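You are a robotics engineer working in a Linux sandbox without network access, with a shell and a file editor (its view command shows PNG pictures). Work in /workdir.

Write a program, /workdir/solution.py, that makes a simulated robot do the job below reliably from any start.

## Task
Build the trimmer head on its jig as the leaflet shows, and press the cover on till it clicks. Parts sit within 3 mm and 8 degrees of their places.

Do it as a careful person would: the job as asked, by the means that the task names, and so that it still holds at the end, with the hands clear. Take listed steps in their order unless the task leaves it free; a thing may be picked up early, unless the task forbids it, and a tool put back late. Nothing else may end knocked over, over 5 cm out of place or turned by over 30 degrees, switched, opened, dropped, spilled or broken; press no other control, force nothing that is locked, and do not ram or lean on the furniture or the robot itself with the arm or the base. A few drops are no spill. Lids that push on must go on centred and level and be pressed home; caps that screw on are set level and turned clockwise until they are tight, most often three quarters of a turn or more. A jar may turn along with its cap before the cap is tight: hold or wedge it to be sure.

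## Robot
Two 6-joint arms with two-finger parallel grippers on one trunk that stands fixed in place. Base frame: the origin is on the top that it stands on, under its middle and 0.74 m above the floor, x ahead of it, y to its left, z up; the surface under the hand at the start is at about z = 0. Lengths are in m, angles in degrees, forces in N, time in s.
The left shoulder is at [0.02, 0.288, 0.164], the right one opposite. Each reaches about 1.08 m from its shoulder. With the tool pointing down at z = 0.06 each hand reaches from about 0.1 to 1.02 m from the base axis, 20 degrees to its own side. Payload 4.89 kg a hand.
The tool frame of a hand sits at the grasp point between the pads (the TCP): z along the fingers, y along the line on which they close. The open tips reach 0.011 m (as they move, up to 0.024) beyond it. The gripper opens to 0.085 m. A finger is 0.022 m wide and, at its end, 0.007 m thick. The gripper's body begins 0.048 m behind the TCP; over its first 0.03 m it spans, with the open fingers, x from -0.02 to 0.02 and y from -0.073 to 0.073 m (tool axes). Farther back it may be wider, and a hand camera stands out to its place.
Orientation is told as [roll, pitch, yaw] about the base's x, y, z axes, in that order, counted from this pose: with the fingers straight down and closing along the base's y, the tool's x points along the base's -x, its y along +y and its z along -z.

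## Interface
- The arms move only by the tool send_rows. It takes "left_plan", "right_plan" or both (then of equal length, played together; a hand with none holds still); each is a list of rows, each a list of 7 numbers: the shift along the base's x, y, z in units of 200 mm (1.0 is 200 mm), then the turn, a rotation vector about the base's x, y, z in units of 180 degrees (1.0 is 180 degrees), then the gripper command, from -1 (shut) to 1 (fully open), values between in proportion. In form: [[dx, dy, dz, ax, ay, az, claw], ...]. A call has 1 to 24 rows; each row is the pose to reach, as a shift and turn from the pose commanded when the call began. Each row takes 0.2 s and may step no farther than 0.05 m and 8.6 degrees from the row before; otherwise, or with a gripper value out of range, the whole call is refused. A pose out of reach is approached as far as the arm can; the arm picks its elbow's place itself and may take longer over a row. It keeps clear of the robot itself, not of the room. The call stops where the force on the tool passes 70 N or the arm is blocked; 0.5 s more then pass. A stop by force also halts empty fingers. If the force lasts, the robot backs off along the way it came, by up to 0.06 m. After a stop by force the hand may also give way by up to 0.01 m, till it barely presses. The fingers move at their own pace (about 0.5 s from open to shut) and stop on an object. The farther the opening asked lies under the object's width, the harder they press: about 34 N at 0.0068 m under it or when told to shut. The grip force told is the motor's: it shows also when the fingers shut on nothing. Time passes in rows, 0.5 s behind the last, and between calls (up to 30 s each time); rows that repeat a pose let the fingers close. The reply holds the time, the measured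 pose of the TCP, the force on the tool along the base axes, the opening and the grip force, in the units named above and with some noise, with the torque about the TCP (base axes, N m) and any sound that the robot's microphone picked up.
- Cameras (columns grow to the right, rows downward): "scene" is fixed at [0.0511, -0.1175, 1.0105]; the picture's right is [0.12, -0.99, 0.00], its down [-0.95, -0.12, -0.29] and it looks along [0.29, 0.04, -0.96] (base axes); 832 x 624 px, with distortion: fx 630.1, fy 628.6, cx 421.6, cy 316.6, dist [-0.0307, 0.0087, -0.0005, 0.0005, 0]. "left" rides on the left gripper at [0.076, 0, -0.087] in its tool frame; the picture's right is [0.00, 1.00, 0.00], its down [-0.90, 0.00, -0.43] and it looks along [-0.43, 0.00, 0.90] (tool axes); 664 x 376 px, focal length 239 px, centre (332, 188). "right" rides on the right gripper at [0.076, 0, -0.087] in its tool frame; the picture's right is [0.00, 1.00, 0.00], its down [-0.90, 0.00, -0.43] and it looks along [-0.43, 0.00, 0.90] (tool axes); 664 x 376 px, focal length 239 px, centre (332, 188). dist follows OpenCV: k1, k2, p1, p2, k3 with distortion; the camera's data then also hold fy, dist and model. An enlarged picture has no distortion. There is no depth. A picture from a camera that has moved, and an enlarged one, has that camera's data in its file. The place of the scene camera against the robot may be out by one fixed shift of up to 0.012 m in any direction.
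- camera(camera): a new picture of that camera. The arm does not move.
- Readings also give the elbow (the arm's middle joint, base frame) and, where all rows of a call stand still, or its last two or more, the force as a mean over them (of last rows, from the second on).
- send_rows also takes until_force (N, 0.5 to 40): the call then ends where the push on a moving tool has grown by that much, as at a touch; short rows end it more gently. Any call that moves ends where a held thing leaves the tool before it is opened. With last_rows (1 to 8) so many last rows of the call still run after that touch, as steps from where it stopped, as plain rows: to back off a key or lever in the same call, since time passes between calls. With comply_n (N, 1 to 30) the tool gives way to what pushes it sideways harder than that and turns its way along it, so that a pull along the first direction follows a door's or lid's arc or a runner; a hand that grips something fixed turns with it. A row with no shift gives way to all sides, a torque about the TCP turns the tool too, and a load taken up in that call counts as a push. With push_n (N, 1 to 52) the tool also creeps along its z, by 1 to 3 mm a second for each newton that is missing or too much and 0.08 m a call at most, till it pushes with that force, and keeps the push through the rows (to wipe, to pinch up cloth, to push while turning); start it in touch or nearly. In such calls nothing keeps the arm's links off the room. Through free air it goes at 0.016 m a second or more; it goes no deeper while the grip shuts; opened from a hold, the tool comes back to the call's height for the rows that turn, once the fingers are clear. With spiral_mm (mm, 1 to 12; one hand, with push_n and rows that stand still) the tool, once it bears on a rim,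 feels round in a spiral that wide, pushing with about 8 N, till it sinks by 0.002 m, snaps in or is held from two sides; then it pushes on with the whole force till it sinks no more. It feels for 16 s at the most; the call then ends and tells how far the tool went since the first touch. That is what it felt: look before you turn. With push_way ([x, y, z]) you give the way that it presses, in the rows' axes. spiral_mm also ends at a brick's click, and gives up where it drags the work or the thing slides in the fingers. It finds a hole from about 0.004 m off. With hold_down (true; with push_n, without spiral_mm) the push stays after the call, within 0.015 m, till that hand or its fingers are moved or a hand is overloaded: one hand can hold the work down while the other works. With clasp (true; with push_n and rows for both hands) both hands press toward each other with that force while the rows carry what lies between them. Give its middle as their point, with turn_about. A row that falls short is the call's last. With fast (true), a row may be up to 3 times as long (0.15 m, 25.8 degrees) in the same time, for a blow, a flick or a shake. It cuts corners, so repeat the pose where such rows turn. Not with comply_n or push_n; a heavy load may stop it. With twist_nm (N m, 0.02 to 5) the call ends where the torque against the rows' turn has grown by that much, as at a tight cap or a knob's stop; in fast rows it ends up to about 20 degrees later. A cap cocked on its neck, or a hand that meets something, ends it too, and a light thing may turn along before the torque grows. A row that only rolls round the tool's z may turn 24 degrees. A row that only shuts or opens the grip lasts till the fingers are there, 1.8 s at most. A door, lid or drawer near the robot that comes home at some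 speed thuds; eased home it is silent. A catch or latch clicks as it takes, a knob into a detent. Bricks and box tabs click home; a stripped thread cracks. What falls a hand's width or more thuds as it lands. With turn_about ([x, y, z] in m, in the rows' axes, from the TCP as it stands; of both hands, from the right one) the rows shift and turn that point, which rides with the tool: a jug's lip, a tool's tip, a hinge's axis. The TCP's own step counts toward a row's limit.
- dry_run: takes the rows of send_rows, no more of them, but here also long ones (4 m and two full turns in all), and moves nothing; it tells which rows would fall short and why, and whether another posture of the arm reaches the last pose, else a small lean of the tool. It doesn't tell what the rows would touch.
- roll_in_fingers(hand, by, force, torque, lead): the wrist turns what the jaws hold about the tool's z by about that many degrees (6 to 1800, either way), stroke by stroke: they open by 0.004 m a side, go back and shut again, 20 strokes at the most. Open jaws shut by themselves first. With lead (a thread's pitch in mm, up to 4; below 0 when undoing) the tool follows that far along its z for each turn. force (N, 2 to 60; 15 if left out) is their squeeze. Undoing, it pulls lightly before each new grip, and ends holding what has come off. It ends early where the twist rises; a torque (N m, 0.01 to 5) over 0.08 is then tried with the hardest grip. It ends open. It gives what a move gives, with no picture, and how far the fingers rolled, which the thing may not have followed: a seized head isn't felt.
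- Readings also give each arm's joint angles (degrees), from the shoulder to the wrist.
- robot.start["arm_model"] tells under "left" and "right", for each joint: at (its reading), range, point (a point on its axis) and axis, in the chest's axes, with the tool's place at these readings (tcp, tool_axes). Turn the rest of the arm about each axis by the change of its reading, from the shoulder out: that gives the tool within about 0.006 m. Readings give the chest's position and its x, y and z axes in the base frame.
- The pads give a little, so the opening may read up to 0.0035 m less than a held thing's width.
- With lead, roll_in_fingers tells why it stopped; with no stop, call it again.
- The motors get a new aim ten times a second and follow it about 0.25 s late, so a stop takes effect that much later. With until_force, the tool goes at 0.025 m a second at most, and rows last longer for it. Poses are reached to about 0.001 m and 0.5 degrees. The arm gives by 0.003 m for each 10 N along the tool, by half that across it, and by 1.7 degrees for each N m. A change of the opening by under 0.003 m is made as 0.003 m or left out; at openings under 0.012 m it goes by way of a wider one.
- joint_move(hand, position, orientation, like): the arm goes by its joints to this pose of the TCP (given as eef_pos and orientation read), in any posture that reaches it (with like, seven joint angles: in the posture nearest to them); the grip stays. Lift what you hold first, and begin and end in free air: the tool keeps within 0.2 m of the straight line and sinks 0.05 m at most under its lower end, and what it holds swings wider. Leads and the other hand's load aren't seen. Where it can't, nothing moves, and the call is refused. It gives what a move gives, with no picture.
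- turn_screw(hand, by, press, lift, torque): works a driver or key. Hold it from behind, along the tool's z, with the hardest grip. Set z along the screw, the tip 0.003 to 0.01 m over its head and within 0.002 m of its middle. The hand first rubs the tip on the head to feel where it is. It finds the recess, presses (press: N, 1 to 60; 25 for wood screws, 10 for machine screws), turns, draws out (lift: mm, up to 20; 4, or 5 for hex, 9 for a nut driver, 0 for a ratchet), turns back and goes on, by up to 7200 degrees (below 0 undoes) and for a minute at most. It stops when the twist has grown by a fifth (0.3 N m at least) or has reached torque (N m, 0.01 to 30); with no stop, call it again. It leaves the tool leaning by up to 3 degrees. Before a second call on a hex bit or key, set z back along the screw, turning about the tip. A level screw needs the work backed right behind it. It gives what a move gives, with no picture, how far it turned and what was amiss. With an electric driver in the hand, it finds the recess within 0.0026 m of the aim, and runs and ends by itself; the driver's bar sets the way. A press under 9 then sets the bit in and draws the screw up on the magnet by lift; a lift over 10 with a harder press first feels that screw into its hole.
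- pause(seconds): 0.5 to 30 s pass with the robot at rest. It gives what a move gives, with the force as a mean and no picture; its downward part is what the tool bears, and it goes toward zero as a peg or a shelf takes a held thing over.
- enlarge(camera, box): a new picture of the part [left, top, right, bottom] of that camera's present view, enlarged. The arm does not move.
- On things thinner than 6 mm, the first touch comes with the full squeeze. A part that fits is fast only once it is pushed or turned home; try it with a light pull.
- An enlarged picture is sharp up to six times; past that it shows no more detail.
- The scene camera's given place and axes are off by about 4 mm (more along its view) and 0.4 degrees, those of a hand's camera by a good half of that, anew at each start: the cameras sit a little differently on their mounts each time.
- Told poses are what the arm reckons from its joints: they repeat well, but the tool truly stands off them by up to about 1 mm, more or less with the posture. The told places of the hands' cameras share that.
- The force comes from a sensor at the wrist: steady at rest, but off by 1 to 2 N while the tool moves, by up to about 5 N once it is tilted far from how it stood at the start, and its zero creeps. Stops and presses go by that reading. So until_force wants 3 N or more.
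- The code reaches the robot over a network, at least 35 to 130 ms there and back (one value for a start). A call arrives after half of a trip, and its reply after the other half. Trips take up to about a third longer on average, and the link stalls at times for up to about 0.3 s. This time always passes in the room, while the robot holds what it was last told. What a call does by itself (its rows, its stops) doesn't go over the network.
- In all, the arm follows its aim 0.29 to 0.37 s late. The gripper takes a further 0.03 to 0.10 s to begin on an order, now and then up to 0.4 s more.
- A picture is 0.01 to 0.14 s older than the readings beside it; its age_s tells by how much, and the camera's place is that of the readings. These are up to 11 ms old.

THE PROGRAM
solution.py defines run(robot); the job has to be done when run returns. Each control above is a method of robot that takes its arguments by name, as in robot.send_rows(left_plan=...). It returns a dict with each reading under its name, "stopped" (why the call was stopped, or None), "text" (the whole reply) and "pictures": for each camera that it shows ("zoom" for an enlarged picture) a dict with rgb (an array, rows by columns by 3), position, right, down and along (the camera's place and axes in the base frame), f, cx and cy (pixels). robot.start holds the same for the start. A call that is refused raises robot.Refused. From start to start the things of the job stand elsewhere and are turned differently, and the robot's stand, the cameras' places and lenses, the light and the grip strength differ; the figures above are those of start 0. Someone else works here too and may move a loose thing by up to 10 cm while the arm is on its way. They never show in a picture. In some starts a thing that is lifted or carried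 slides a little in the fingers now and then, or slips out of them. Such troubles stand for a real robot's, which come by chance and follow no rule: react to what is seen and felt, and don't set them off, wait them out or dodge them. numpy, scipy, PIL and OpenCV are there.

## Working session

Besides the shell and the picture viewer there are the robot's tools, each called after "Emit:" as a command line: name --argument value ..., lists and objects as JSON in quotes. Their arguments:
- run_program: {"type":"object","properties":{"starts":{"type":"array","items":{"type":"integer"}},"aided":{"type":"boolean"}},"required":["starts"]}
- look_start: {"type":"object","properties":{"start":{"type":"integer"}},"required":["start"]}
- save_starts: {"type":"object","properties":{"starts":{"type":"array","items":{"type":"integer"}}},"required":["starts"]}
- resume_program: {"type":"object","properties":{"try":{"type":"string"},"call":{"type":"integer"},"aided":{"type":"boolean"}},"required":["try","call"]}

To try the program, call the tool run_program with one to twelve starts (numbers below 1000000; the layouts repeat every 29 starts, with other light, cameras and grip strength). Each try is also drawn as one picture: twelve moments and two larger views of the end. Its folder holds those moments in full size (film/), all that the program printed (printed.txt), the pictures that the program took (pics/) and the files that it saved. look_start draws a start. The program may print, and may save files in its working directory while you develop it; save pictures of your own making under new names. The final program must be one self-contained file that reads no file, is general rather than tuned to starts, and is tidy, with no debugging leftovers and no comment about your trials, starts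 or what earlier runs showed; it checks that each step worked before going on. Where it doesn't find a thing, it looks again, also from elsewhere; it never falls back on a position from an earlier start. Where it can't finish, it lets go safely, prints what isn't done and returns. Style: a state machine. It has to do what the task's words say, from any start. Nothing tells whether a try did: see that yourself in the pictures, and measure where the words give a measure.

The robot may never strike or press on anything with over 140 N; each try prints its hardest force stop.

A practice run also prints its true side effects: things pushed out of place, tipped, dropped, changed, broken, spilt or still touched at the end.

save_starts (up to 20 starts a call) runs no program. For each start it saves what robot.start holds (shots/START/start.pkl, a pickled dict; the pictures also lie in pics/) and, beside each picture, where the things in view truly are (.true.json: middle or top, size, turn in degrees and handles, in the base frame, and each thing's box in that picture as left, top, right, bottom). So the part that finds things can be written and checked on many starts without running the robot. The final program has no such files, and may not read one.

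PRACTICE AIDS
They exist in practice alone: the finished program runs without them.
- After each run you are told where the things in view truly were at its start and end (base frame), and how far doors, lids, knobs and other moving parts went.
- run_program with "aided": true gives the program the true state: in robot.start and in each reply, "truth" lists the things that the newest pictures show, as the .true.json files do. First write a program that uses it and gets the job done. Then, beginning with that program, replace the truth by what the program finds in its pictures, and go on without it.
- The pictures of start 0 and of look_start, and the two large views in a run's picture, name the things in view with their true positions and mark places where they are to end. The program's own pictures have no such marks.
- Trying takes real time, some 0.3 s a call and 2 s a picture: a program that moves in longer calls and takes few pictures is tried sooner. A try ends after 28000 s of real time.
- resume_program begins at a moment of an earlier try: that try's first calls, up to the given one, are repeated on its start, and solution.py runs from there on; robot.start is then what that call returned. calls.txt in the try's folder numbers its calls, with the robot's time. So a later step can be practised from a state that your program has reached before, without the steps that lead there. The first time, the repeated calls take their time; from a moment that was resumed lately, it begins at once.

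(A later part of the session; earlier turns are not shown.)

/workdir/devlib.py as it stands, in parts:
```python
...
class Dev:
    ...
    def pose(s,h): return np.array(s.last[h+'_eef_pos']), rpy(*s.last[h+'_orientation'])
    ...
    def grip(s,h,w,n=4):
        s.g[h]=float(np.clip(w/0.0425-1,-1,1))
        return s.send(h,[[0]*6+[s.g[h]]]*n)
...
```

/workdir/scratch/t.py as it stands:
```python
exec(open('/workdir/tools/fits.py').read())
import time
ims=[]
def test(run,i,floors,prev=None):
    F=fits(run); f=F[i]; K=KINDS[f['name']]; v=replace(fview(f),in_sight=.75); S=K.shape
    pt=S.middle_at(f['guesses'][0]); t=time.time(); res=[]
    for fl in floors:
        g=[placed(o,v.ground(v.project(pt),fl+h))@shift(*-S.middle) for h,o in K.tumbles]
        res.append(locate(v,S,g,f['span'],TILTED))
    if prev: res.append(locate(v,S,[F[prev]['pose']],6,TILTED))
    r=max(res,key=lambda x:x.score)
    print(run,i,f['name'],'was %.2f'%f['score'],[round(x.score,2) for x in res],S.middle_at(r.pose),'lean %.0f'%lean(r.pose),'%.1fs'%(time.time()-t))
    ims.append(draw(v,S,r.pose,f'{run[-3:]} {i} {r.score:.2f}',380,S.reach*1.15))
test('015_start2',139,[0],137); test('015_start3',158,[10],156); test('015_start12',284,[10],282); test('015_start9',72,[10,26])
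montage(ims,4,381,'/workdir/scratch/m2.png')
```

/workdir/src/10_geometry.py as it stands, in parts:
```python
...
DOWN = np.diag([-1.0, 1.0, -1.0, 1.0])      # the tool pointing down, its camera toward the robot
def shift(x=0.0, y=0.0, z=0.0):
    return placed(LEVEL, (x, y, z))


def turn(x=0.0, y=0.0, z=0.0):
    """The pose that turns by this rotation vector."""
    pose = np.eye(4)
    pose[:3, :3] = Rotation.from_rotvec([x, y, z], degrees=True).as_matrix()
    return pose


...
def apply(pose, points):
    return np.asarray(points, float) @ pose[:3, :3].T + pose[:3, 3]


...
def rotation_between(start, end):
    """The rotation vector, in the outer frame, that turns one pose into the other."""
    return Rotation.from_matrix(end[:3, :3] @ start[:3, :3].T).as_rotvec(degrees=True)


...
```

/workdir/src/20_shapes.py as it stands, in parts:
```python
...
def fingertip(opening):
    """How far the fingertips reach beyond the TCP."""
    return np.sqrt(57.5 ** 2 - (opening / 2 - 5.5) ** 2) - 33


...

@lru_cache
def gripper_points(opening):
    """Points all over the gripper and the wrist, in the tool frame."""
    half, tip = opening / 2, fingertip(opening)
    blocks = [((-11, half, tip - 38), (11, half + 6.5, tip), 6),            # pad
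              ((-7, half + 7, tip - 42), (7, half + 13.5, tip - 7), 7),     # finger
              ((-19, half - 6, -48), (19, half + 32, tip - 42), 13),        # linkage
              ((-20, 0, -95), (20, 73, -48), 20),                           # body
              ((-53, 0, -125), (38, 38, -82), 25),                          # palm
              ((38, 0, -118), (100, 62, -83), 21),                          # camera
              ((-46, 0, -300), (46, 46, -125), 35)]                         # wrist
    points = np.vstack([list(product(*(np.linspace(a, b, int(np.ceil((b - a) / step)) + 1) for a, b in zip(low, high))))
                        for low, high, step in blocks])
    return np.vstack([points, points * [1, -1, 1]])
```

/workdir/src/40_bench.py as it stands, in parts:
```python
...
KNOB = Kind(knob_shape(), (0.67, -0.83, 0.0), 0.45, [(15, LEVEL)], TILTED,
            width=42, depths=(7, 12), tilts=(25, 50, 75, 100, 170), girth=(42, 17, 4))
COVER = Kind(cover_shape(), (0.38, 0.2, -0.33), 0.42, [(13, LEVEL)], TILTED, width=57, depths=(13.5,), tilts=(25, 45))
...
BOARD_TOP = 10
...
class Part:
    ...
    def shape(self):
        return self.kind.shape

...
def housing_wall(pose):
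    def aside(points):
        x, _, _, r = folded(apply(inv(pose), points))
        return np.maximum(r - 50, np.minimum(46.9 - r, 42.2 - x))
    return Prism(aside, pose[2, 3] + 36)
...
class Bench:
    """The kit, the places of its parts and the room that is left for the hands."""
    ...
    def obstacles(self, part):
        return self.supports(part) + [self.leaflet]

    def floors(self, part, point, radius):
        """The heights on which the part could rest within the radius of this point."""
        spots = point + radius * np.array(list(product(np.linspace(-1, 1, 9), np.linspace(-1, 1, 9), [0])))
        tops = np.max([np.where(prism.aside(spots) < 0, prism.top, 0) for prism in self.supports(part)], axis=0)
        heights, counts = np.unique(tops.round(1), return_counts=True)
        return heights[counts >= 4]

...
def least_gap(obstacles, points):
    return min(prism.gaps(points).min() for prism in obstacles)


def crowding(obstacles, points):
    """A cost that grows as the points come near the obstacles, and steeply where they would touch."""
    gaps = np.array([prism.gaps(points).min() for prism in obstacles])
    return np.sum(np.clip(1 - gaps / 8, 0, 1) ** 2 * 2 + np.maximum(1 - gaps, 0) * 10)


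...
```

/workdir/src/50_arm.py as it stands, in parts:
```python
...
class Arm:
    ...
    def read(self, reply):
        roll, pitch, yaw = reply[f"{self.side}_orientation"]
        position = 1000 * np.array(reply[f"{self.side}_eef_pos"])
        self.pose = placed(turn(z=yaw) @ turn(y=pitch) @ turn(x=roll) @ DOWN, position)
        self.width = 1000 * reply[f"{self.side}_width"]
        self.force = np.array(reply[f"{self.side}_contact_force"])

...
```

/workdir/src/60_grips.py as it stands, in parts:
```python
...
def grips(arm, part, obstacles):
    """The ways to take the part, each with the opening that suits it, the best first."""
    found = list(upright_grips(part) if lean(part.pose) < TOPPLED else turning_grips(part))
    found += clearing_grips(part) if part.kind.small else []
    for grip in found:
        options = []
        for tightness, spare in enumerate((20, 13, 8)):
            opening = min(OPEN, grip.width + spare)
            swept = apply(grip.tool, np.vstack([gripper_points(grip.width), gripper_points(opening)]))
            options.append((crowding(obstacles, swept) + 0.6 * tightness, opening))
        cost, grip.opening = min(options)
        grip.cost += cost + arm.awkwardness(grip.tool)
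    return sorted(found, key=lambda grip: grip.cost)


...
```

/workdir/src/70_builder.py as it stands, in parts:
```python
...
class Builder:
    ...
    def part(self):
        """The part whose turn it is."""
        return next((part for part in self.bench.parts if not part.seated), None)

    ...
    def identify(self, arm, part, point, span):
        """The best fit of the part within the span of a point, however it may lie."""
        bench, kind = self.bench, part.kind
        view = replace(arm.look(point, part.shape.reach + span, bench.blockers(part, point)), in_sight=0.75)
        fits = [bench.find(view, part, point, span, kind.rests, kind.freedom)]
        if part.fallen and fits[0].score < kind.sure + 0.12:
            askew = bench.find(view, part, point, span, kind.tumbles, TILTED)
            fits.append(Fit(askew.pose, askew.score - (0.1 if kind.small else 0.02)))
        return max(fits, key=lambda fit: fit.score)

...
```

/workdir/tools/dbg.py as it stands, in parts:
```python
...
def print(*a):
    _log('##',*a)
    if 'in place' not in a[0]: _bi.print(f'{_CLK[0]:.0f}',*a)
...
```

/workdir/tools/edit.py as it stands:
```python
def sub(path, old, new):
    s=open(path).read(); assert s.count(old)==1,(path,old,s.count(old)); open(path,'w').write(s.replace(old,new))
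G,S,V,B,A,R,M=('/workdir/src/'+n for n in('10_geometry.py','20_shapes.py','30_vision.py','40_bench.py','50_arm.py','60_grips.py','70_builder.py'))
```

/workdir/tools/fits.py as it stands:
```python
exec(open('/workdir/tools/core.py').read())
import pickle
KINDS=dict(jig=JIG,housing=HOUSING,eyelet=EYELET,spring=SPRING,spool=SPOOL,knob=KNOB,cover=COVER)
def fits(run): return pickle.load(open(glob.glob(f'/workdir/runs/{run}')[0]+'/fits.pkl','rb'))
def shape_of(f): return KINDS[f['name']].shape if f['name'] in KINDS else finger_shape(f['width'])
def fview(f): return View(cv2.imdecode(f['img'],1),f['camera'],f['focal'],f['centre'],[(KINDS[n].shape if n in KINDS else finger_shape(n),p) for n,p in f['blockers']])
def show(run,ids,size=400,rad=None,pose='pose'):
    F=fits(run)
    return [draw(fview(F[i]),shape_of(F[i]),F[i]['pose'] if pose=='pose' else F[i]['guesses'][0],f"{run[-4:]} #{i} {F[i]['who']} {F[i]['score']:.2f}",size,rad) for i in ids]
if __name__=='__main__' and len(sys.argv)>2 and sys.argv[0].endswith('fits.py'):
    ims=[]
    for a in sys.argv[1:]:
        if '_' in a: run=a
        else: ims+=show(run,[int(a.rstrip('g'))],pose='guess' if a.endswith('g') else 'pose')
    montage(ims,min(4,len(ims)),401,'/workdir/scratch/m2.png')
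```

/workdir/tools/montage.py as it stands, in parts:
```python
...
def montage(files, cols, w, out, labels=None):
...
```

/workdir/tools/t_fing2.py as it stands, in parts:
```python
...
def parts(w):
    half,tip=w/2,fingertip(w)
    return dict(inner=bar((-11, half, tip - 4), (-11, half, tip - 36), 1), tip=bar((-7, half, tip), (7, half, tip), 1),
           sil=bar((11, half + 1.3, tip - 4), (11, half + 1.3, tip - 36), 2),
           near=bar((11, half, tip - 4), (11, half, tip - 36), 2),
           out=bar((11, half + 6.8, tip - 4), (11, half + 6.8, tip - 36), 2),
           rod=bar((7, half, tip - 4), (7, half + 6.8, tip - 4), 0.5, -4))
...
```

View /workdir/scratch/m2.png

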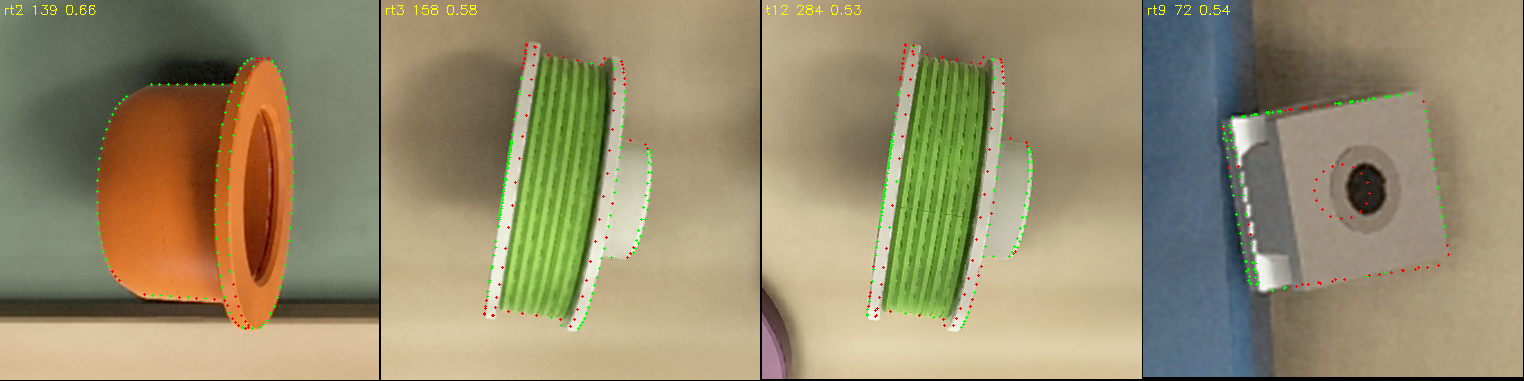

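```bash
cd /workdir && python - <<'E'
exec(open('/workdir/tools/edit.py').read())
sub(B,'tilts=(25, 50, 75, 100, 170)','tilts=(25, 50, 80, 107, 170)')
sub(S,'''@lru_cache
def gripper_points(opening):
''','''def grid(low, high, step):
    return np.array(list(product(*(np.linspace(a, b, int(np.ceil((b - a) / step)) + 1) for a, b in zip(low, high)))))


@lru_cache
def gripper_points(opening):
''')
sub(S,'''    points = np.vstack([list(product(*(np.linspace(a, b, int(np.ceil((b - a) / step)) + 1) for a, b in zip(low, high))))
                        for low, high, step in blocks])
    return np.vstack([points, points * [1, -1, 1]])
''','''    points = np.vstack([grid(*block) for block in blocks])
    return np.vstack([points, points * [1, -1, 1]])


@lru_cache
def swept_points(width, opening):
    """Points on all that the gripper takes up or closes over while it shuts on a thing this wide."""
    between_pads = grid((-10, -opening / 2, fingertip(width) - 1), (10, opening / 2, fingertip(width) - 1), 2.5)
    return np.vstack([gripper_points(width), gripper_points(opening), between_pads])
''')
sub(R,'''            swept = apply(grip.tool, np.vstack([gripper_points(grip.width), gripper_points(opening)]))
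            options.append((crowding(obstacles, swept) + 0.6 * tightness, opening))
''','''            swept = apply(grip.tool, swept_points(grip.width, opening))
            options.append((crowding(obstacles, swept) + 0.6 * tightness, opening))
''')
sub(B,'np.maximum(r - 50, np.minimum(46.9 - r, 42.2 - x))','np.maximum(r - 50, np.minimum(46.9 - r, 42.2 - x)) * 1')
sub(B,'''        return np.maximum(r - 50, np.minimum(46.9 - r, 42.2 - x)) * 1
''','''        gap = np.maximum(r - 50, np.minimum(46.9 - r, 42.2 - x))
        return np.where(gap < -1, -10, gap)     # thin as it is, there is no getting through it
''')
sub(M,'''        if part.fallen and fits[0].score < kind.sure + 0.12:
''','''        propped = bench.floors(part, point, span + 10).max() > BOARD_TOP + 2
        if part.fallen and (propped or not kind.small) and fits[0].score < kind.sure + 0.12:
''')
sub(M,'(0.1 if kind.small else 0.02)','(0.06 if kind.small else 0.02)')
E
cat > scratch/t2.py <<'E'
exec(open('/workdir/scratch/t.py').read().split("test('015_start2'")[0])
test('015_start2',139,[0]); test('015_start2',135,[0])
F=fits('015_start16'); ids=[i for i,f in enumerate(F) if f['name']=='knob' and 340<f['t']<400 and f['span']==16 and len(f['guesses'])>5]
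for i in ids[:2]: test('015_start16',i,[10])
class FA(Arm):
    def __init__(s,sign): s.sign=sign; s.foot=np.array([60,420.*sign,0])
def ts(T): return f"{T[:3,3]} rv{rotation_between(DOWN,T)}"
def case(idx,pose,seated,sign=1,jig=(375,0)):
    b=Bench(); b.jig.pose=shift(*jig,10)
    for p in b.parts[:seated]: p.pose=p.seat; p.seated=True
    p=b.parts[idx]; p.pose=pose@shift(*-p.shape.middle); t=time.time()
    g=grips(FA(sign),p,b.obstacles(p))
    print(p.name,len(g),'%.1fs'%(time.time()-t))
    for x in g[:2]: print('   %.1f'%x.cost,x.purpose.name,x.width,x.opening,ts(x.tool),'gap %.1f'%least_gap(b.obstacles(p),apply(x.tool,swept_points(x.width,x.opening))))
case(2,shift(355.6,25.5,47.6)@turn(z=40)@turn(y=90),2)
case(2,shift(354.3,20.6,53.5)@turn(z=83.8),2)
case(3,shift(375,-24,52.4)@turn(z=10)@turn(y=90),3)
case(3,shift(355,-14,52),3)
case(6,shift(437,-318,23),6,-1)
case(4,shift(437,-118,28),4,-1)
E
python scratch/t2.py; grep -E "grips|##" runs/015_start20/log.txt | awk '$1>215 && $1<520' | cut -c1-150 | head -8
```

```text
015_start2 139 knob was 0.36 [0.65] [ 219.23 -170.93   20.79] lean 107 0.6s
015_start2 135 knob was 0.36 [0.63] [ 219.3  -170.93   21.07] lean 107 0.6s
015_start16 110 knob was 0.32 [0.41] [ 346.46 -117.89   31.78] lean 104 1.0s
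015_start16 116 knob was 0.32 [0.4] [ 346.49 -117.6    31.75] lean 104 1.0s
second eyelet 364 0.9s
   107.3 MOVE 25 33 [358.6   20.3   68.67] rv[  0.   0. -60.] gap -3.2
   108.7 MOVE 25 33 [358.6   20.3   68.67] rv[  0.   0. 120.] gap -3.2
second eyelet 380 0.9s
   21.7 MOVE 22 30 [357.3   15.4   74.74] rv[  0.   0. -60.] gap 0.5
   23.1 MOVE 22 30 [357.3   15.4   74.74] rv[  0.   0. 120.] gap 0.5
spring 364 1.0s
   12.5 MOVE 22 35 [375.   -24.    73.64] rv[ 0.  0. 90.] gap 3.1
   12.5 MOVE 22 35 [375.   -24.    73.64] rv[ -0.  -0. -90.] gap 3.1
spring 600 1.7s
   13.1 MOVE 21 29 [359.44  -9.56  78.45] rv[-5.89 14.22 44.74] gap 0.9
   15.1 MOVE 21 29 [359.44  -9.56  78.45] rv[ -17.65   -7.31 -134.05] gap 0.9
cover 120 0.4s
   0.0 FIT 57 77 [ 437.  -318.    43.2] rv[0. 0. 0.] gap 13.5
   0.0 FIT 57 77 [ 437.  -318.    43.2] rv[ 0.  0. 15.] gap 13.5
spool 120 0.4s
   0.0 FIT 32 52 [ 437.   -118.     58.53] rv[0. 0. 0.] gap 18.8
   0.0 FIT 32 52 [ 437.   -118.     58.53] rv[ 0.  0. 15.] gap 18.6
 219.7 ## insert: DROP spring 0.97
 285.1    grips [(25.7, 'FIT', 34, '[362.8  79.   72.1] rv[-0.  0. 75.]'), (26.4, 'FIT', 34, '[362.8  79.   72.1] rv[  -0.   -0. -105.]')]
 306.4 ## grasp: the fingers met something on their way down to the spring
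 312.3    grips [(29.1, 'FIT', 41, '[364.   78.9  72.3] rv[-0. -0. 75.]'), (29.2, 'MOVE', 34, '[367.1  67.2  70.9] rv[  9.8  12.8 -74.5]')]
 333.6 ## grasp: the fingers met something on their way down to the spring
 341.6    grips [(28.9, 'FIT', 41, '[364.1  78.9  72.3] rv[ 0. -0. 75.]'), (29.6, 'FIT', 41, '[364.1  78.9  72.3] rv[   0.    0. -105.]')]
 362.4 ## grasp: the fingers met something on their way down to the spring
 371.6    grips [(28.6, 'FIT', 41, '[363.5  78.6  72.3] rv[-0. -0. 60.]'), (29.1, 'MOVE', 29, '[363.5  72.6  73.3] rv[ 0.  0. 90.]')]
```

```bash
cd /workdir && cat > scratch/t3.py <<'E'
exec(open('/workdir/scratch/t.py').read().split("test('015_start2'")[0])
test('015_start16',110,[10]); test('015_start16',110,[10],108)
montage(ims,2,381,'/workdir/scratch/m2.png')
E
python scratch/t3.py; grep "fit#10[5-9]" runs/015_start16/log.txt | cut -c1-110
```

```text
015_start16 110 knob was 0.32 [0.41] [ 346.46 -117.89   31.78] lean 104 0.9s
015_start16 110 knob was 0.32 [0.41, 0.68] [ 346.99 -117.07   30.87] lean 107 1.0s
 343.5    fit#105 find knob 0.10 mid[350.  511.3  14.4] lean 4.3 yaw -0.2 d[-7.   1.3 -0.6]
 343.5    fit#106 find knob 0.26 mid[337.1 503.6  28.9] lean 76.7 yaw 114.4 d[-19.4  -0.4   4.3]
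 343.5    fit#107 find knob 0.16 mid[ 346.7 -119.1   30.2] lean 4.7 yaw -0.1 d[-2.5 -8.3  5.2]
 343.5    fit#108 find knob 0.73 mid[ 346.5 -116.7   28.1] lean 106.9 yaw 172.8 d[-2.5 -4.4 -6.5]
 350.9    fit#109 find knob 0.16 mid[ 351.6 -118.1   21.5] lean 13.0 yaw -0.1 d[ 3.8 -1.4 -3.5]
```

View /workdir/scratch/m2.png

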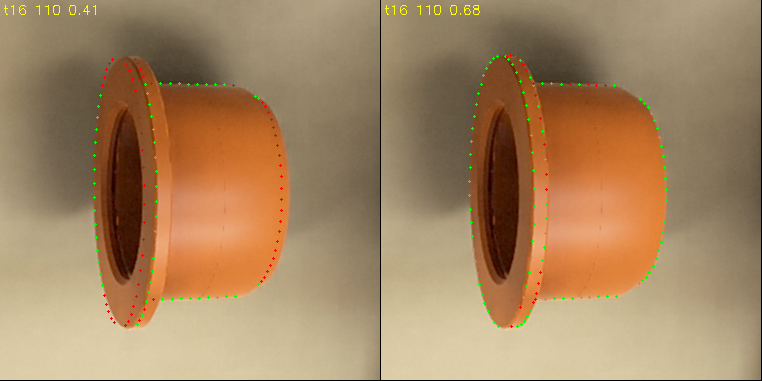

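```bash
cd /workdir && ls && wc -l src/*.py && cat build.sh drop.sh && cat src/00_head.py src/10_geometry.py src/20_shapes.py
```

```text
__pycache__
build.sh
devlib.py
drop.sh
old
pics
runs
scratch
shots
solution.py
src
start0
tools
   19 src/00_head.py
   91 src/10_geometry.py
  206 src/20_shapes.py
  185 src/30_vision.py
  276 src/40_bench.py
  148 src/50_arm.py
  105 src/60_grips.py
  346 src/70_builder.py
 1376 total
#!/bin/sh
# build.sh [dev]
cd /workdir && cat src/[0-9]*.py > solution.py && { [ "$1" = dev ] && cat tools/dbg.py >> solution.py; python -m py_compile solution.py; wc -l solution.py; }
#!/bin/sh
# drop.sh "('spool','knob')" "(0.3,1)"
cd /workdir && ./build.sh dev && cat tools/drop.py >> solution.py && echo "DROP_PARTS=$1; DROP_RANGE=$2" >> solution.py
"""Builds the bump-feed trimmer head on its jig and presses the cover on.

The hand cameras find each part by fitting its edge model. A state machine then takes the
parts in the leaflet's order: it looks, grasps, lowers the part till it touches its seat,
lets go and checks the result before it goes on.
"""
from dataclasses import dataclass, replace
from enum import Enum, auto
from functools import cached_property, lru_cache
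from itertools import product
from typing import Callable, Optional

import cv2
import numpy as np
from numpy.linalg import inv, norm
from scipy.spatial.transform import Rotation
from scipy.stats import theilslopes


# ---------------------------------------------------------------- geometry
# Lengths are in mm, angles in degrees, forces in N; poses are 4 x 4 matrices.

UP = np.array([0.0, 0.0, 1.0])
LEVEL = np.eye(4)
DOWN = np.diag([-1.0, 1.0, -1.0, 1.0])      # the tool pointing down, its camera toward the robot


def shift(x=0.0, y=0.0, z=0.0):
    return placed(LEVEL, (x, y, z))


def turn(x=0.0, y=0.0, z=0.0):
    """The pose that turns by this rotation vector."""
    pose = np.eye(4)
    pose[:3, :3] = Rotation.from_rotvec([x, y, z], degrees=True).as_matrix()
    return pose


def about(point, motion):
    """The same motion, but with this point for its pivot."""
    return shift(*point) @ motion @ shift(*-np.asarray(point))


def placed(orientation, position):
    pose = orientation.copy()
    pose[:3, 3] = position
    return pose


def raised(pose, height):
    """The pose, lifted to this height if it is lower."""
    return shift(z=max(0, height - pose[2, 3])) @ pose


def apply(pose, points):
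    return np.asarray(points, float) @ pose[:3, :3].T + pose[:3, 3]


def unit(vectors):
    return vectors / (norm(vectors, axis=-1, keepdims=True) + 1e-12)


def rotation_between(start, end):
    """The rotation vector, in the outer frame, that turns one pose into the other."""
    return Rotation.from_matrix(end[:3, :3] @ start[:3, :3].T).as_rotvec(degrees=True)


def distance(start, end):
    return norm(end[:3, 3] - start[:3, 3])


def angle(start, end):
    return norm(rotation_between(start, end))


def close(start, end, far, turned):
    return distance(start, end) < far and angle(start, end) < turned


def between(start, end, share):
    return placed(turn(*share * rotation_between(start, end)) @ start,
                  start[:3, 3] + share * (end[:3, 3] - start[:3, 3]))


def way(start, end, step, turn_step=7.5):
    """The poses along the straight way to the end, no more than a step apart."""
    count = int(max(distance(start, end) / step, angle(start, end) / turn_step)) + 1
    return [between(start, end, (index + 1) / count) for index in range(count)]


def swing(start, end):
    """The shortest turn that takes one direction to the other."""
    axis = np.cross(start, end)
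    return turn(*unit(axis) * np.degrees(np.arctan2(norm(axis), np.dot(start, end))))


def lean(pose):
    """The angle between a pose's z axis and the way up."""
    return np.degrees(np.arccos(np.clip(pose[2, 2], -1, 1)))


def heading(direction):
    return np.degrees(np.arctan2(direction[1], direction[0]))


def yaw(tool):
    """How far the line on which the fingers close is turned from its rest."""
    return heading(np.cross(tool[:3, 1], UP))


# ---------------------------------------------------------------- shapes
# An edge sample is a row [point, tangent, radius]. With a radius it stands for one
# side of the outline of a round rod about that point.

def bar(start, end, step, radius=0.0):
    start, end = np.array(start, float), np.array(end, float)
    count = max(1, int(norm(end - start) / step))
    share = (np.arange(count)[:, None] + 1) / (count + 1)
    return np.c_[start + share * (end - start), np.tile([*unit(end - start), radius], (count, 1))]


def ring(radius, z, step, centre=(0, 0), span=(0, 360)):
    count = int(np.radians(span[1] - span[0]) * radius / step)
    phase = np.radians(span[0] + (np.arange(count) + 0.5) * (span[1] - span[0]) / count)
    cos, sin, zero = np.cos(phase), np.sin(phase), np.zeros(count)
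    return np.c_[centre[0] + radius * cos, centre[1] + radius * sin, zero + z, -sin, cos, zero, zero]


def flanks(radius, low, high, step, centre=(0, 0)):
    return np.vstack([bar((*centre, low), (*centre, high), step, side * radius) for side in (1, -1)])


def moved(edges, pose):
    return np.c_[apply(pose, edges[:, :3]), edges[:, 3:6] @ pose[:3, :3].T, edges[:, 6]]


def mirrored(pieces, axes):
    edges = np.vstack(pieces)
    for axis in axes:
        image = edges.copy()
        image[:, [axis, axis + 3, 6]] *= -1
        edges = np.vstack([edges, image])
    return edges


def folded(points):
    """|x|, |y|, z and the distance from the z axis."""
    x, y = np.abs(points[..., 0]), np.abs(points[..., 1])
    return x, y, points[..., 2], np.hypot(x, y)


def tubes(*sections):
    """The inside of a turned part, from its (bore, radius, bottom, top) sections."""
    def inside(points):
        _, _, z, r = folded(points)
        return np.any([(r >= bore) & (r < radius) & (z > low) & (z < high)
                       for bore, radius, low, high in sections], axis=0)
    return inside


@dataclass(frozen=True, eq=False)
class Shape:
    """A thing's edges and its inside, which lies a hair within those edges."""
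    edges: np.ndarray
    inside: Callable
    radius: float
    height: float
    detail: float       # pixels per mm at which its edges are best seen

    @property
    def middle(self):
        return np.array([0, 0, self.height / 2])

    @property
    def reach(self):
        return np.hypot(self.radius, self.height / 2)

    def middle_at(self, pose):
        return apply(pose, self.middle)


def jig_shape():
    side = np.vstack([bar((63.1, -60, 15.8), (63.1, 60, 15.8), 5), bar((65, -60, 13.9), (65, 60, 13.9), 5)])
    pin = [ring(2.5, 36.9, 1, (26, 0)), ring(3.95, 35.4, 1.5, (26, 0)), ring(3.95, 28, 1.5, (26, 0))]
    edges = [ring(38.85, 28, 3), ring(39.85, 27, 4), mirrored(pin, [0])]
    edges += [moved(side, turn(z=spin)) for spin in (0, 90, 180, 270)]

    def inside(points):
        x, y, z, r = folded(points)
        return (z > 0) & ((np.maximum(x, y) < 64.6) & (z < 13.8) | (r < 39.4) & (z < 27.2)
                          | (np.hypot(x - 26, y) < 3.6) & (z < 35.5))
    return Shape(np.vstack(edges), inside, 85, 37, 4)


def housing_shape():
    quarter = []
    for radius, flat, z, step in ((49.9, 44.9, 35.7, 3), (46.9, 42.2, 36, 4), (49.9, 44.9, 0, 5), (46.9, 42.2, 4, 7)):
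        corner = np.sqrt(radius ** 2 - flat ** 2)
        quarter += [ring(radius, z, step, span=(np.degrees(np.arccos(flat / radius)), 90)),
                    bar((flat, 8 if z > 30 else 0, z), (flat, corner, z), step * 0.6)]
    for flat in (44.9, 42.2):
        quarter += [bar((flat, 7.45, 13.5), (flat, 7.45, 35), 3), bar((flat, 0, 13.5), (flat, 7.45, 13.5), 2.4)]
    quarter += [bar((42.2, 8.2, 36), (44.9, 8.2, 36), 1.2), ring(4.5, 0.8, 1.5, (0, 26), (-90, 90)),
                ring(5.2, 4, 2, (0, 26), (-90, 90))]
    edges = [mirrored(quarter, [0, 1]), ring(4.95, 40, 2), ring(6.95, 38, 2.5), flanks(6.95, 4, 38, 5),
             flanks(49.9, 0, 35, 6)]

    def inside(points):
        x, y, z, r = folded(points)
        wall = ((r > 47.3) | (x > 42.5)) & ~((y < 7.8) & (z > 13.2) & (x > 30))
        floor = (z < 3.6) & (np.hypot(x, y - 26) > 5.2)
        return (z > 0.3) & ((r < 49.5) & (x < 44.6) & (z < 35.6) & (wall | floor) | (r < 6.6) & (z < 38.3))
    return Shape(np.vstack(edges), inside, 50, 40, 4)


def eyelet_shape():
    corner = [bar((5, 0, 11), (5, 10, 11), 1.2), bar((5, 10, 0), (5, 10, 11), 1.5), bar((3, 10, 11), (5, 10, 11), 1),
              bar((3, 5.8, 11), (3, 10, 11), 1), bar((0, 5.8, 11), (3, 5.8, 11), 1), bar((0, 7, 9.7), (2, 7, 9.7), 2),
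              bar((2, 10, 0), (2, 10, 9.7), 2), bar((2, 7, 9.7), (2, 10, 9.7), 2), bar((2, 7, 0), (2, 7, 9.7), 4.5),
              moved(ring(3.1, 5.4, 1, span=(0, 90)), turn(y=90))]

    def inside(points):
        x, y, z, _ = folded(points)
        z = np.abs(z - 11)
        ramp = np.maximum(z - 9.7, 0) * 0.85
        return (x < 4.8) & (y < 9.8) & (z < 10.8) & ((x > 2.2 + ramp) | (y < 6.8 - ramp))
    return Shape(moved(mirrored(corner, [0, 1, 2]), shift(z=11)), inside, 11, 22, 6)


def spring_shape():
    radius, pitch, foot = 9.3, 3.1, 0.7
    rise = pitch / (2 * np.pi)
    phase = np.radians(np.arange(7.5, 6 * 360, 15))
    cos, sin, ones = np.cos(phase), np.sin(phase), np.ones_like(phase)
    wire = np.c_[radius * cos, radius * sin, foot + rise * phase, unit(np.c_[-radius * sin, radius * cos, rise * ones])]

    def inside(points):
        _, _, z, r = folded(points)
        first = foot + rise * np.arctan2(points[..., 1], points[..., 0])
        nearest = first + pitch * np.round((z - first) / pitch)
        return (nearest > foot) & (nearest < 20 - foot) & (np.hypot(r - radius, z - nearest) < 0.9)
    return Shape(np.vstack([np.c_[wire, ones], np.c_[wire, -ones]]), inside, 10.5, 20, 4)


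def spool_shape():
    edges = [ring(36.95, 23.5, 2.5), ring(36.95, 21.3, 5), ring(36.95, 2.2, 5), ring(36.95, 0, 5), ring(14.8, 36, 2.5),
             ring(16, 34.8, 3), ring(7.75, 35.2, 1.5), ring(11.25, 0, 1.5), flanks(34, 2.2, 21, 4),
             flanks(16, 24, 34.8, 4)]
    inside = tubes((11.6, 36.6, 0.3, 1.9), (11.6, 33.6, 1, 23), (8.1, 36.6, 21.6, 23.2), (8.1, 15.6, 23, 35))
    return Shape(np.vstack(edges), inside, 37, 36, 4)


def knob_shape():
    edges = [ring(25.95, 0, 3), ring(25.95, 2.1, 2.5), ring(20.9, 2.1, 3), ring(19.05, 26.8, 2),
             flanks(20.9, 3, 25, 2)]
    inside = tubes((0, 25.6, 0.3, 1.8), (0, 20.5, 1, 25), (0, 18.6, 24, 26.7), (0, 11, 26, 28.9))
    return Shape(np.vstack(edges), inside, 26, 30, 4)


def cover_shape():
    edges = [ring(52.95, 12, 5), ring(53.95, 11, 4), ring(53.95, 0, 5), ring(28.5, 12, 4), ring(27.5, 26, 3),
             ring(23.25, 26, 3), ring(21.8, 24.5, 4), ring(21.8, 9.5, 4), flanks(28.5, 12, 25, 4),
             flanks(53.95, 0, 11, 4)]
    inside = tubes((51, 53.6, 0.3, 11), (22.2, 53.2, 9.6, 11.6), (22.2, 28.1, 11, 25))
    return Shape(np.vstack(edges), inside, 54, 26, 3.5)


def fingertip(opening):
    """How far the fingertips reach beyond the TCP."""
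    return np.sqrt(57.5 ** 2 - (opening / 2 - 5.5) ** 2) - 33


def finger_shape(opening):
    """The fingers in the tool frame."""
    half, tip = opening / 2, fingertip(opening)
    pad = [bar((-11, half, tip - 5), (-11, half, tip - 36), 1), bar((-5.8, half, tip), (5.8, half, tip), 0.7),
           bar((11, half + 1.45, tip - 5), (11, half + 1.45, tip - 36), 2),
           bar((11, half + 6.5, tip - 5), (11, half + 6.5, tip - 36), 2),
           bar((5.8, half, tip - 5.2), (5.8, half + 6.5, tip - 5.2), 0.4, -5.2)]

    def inside(points):
        x, y, z, _ = folded(points)
        up, out = tip - z, y - half
        rounded = np.hypot(np.maximum(x - 5.8, 0), np.maximum(5.2 - up, 0)) < 4.9
        knuckle = np.interp(z, [-75, tip - 42], [8, half])
        return (rounded & (up < 38) & (out > 0.2) & (out < 6.3) | (up > 7) & (up < 42) & (x < 7) & (out > 1) & (out < 14)
                | (up > 39) & (x < 20) & (y > knuckle) & (y < 75) | (z < -52) & (x < 25) & (y < 75))
    return Shape(mirrored(pad, [1]), inside, 75, 0, 5)


def grid(low, high, step):
    return np.array(list(product(*(np.linspace(a, b, int(np.ceil((b - a) / step)) + 1) for a, b in zip(low, high)))))


@lru_cache
def gripper_points(opening):
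    """Points all over the gripper and the wrist, in the tool frame."""
    half, tip = opening / 2, fingertip(opening)
    blocks = [((-11, half, tip - 38), (11, half + 6.5, tip), 6),            # pad
              ((-7, half + 7, tip - 42), (7, half + 13.5, tip - 7), 7),     # finger
              ((-19, half - 6, -48), (19, half + 32, tip - 42), 13),        # linkage
              ((-20, 0, -95), (20, 73, -48), 20),                           # body
              ((-53, 0, -125), (38, 38, -82), 25),                          # palm
              ((38, 0, -118), (100, 62, -83), 21),                          # camera
              ((-46, 0, -300), (46, 46, -125), 35)]                         # wrist
    points = np.vstack([grid(*block) for block in blocks])
    return np.vstack([points, points * [1, -1, 1]])


@lru_cache
def swept_points(width, opening):
    """Points on all that the gripper takes up or closes over while it shuts on a thing this wide."""
    between_pads = grid((-10, -opening / 2, fingertip(width) - 1), (10, opening / 2, fingertip(width) - 1), 2.5)
    return np.vstack([gripper_points(width), gripper_points(opening), between_pads])
```

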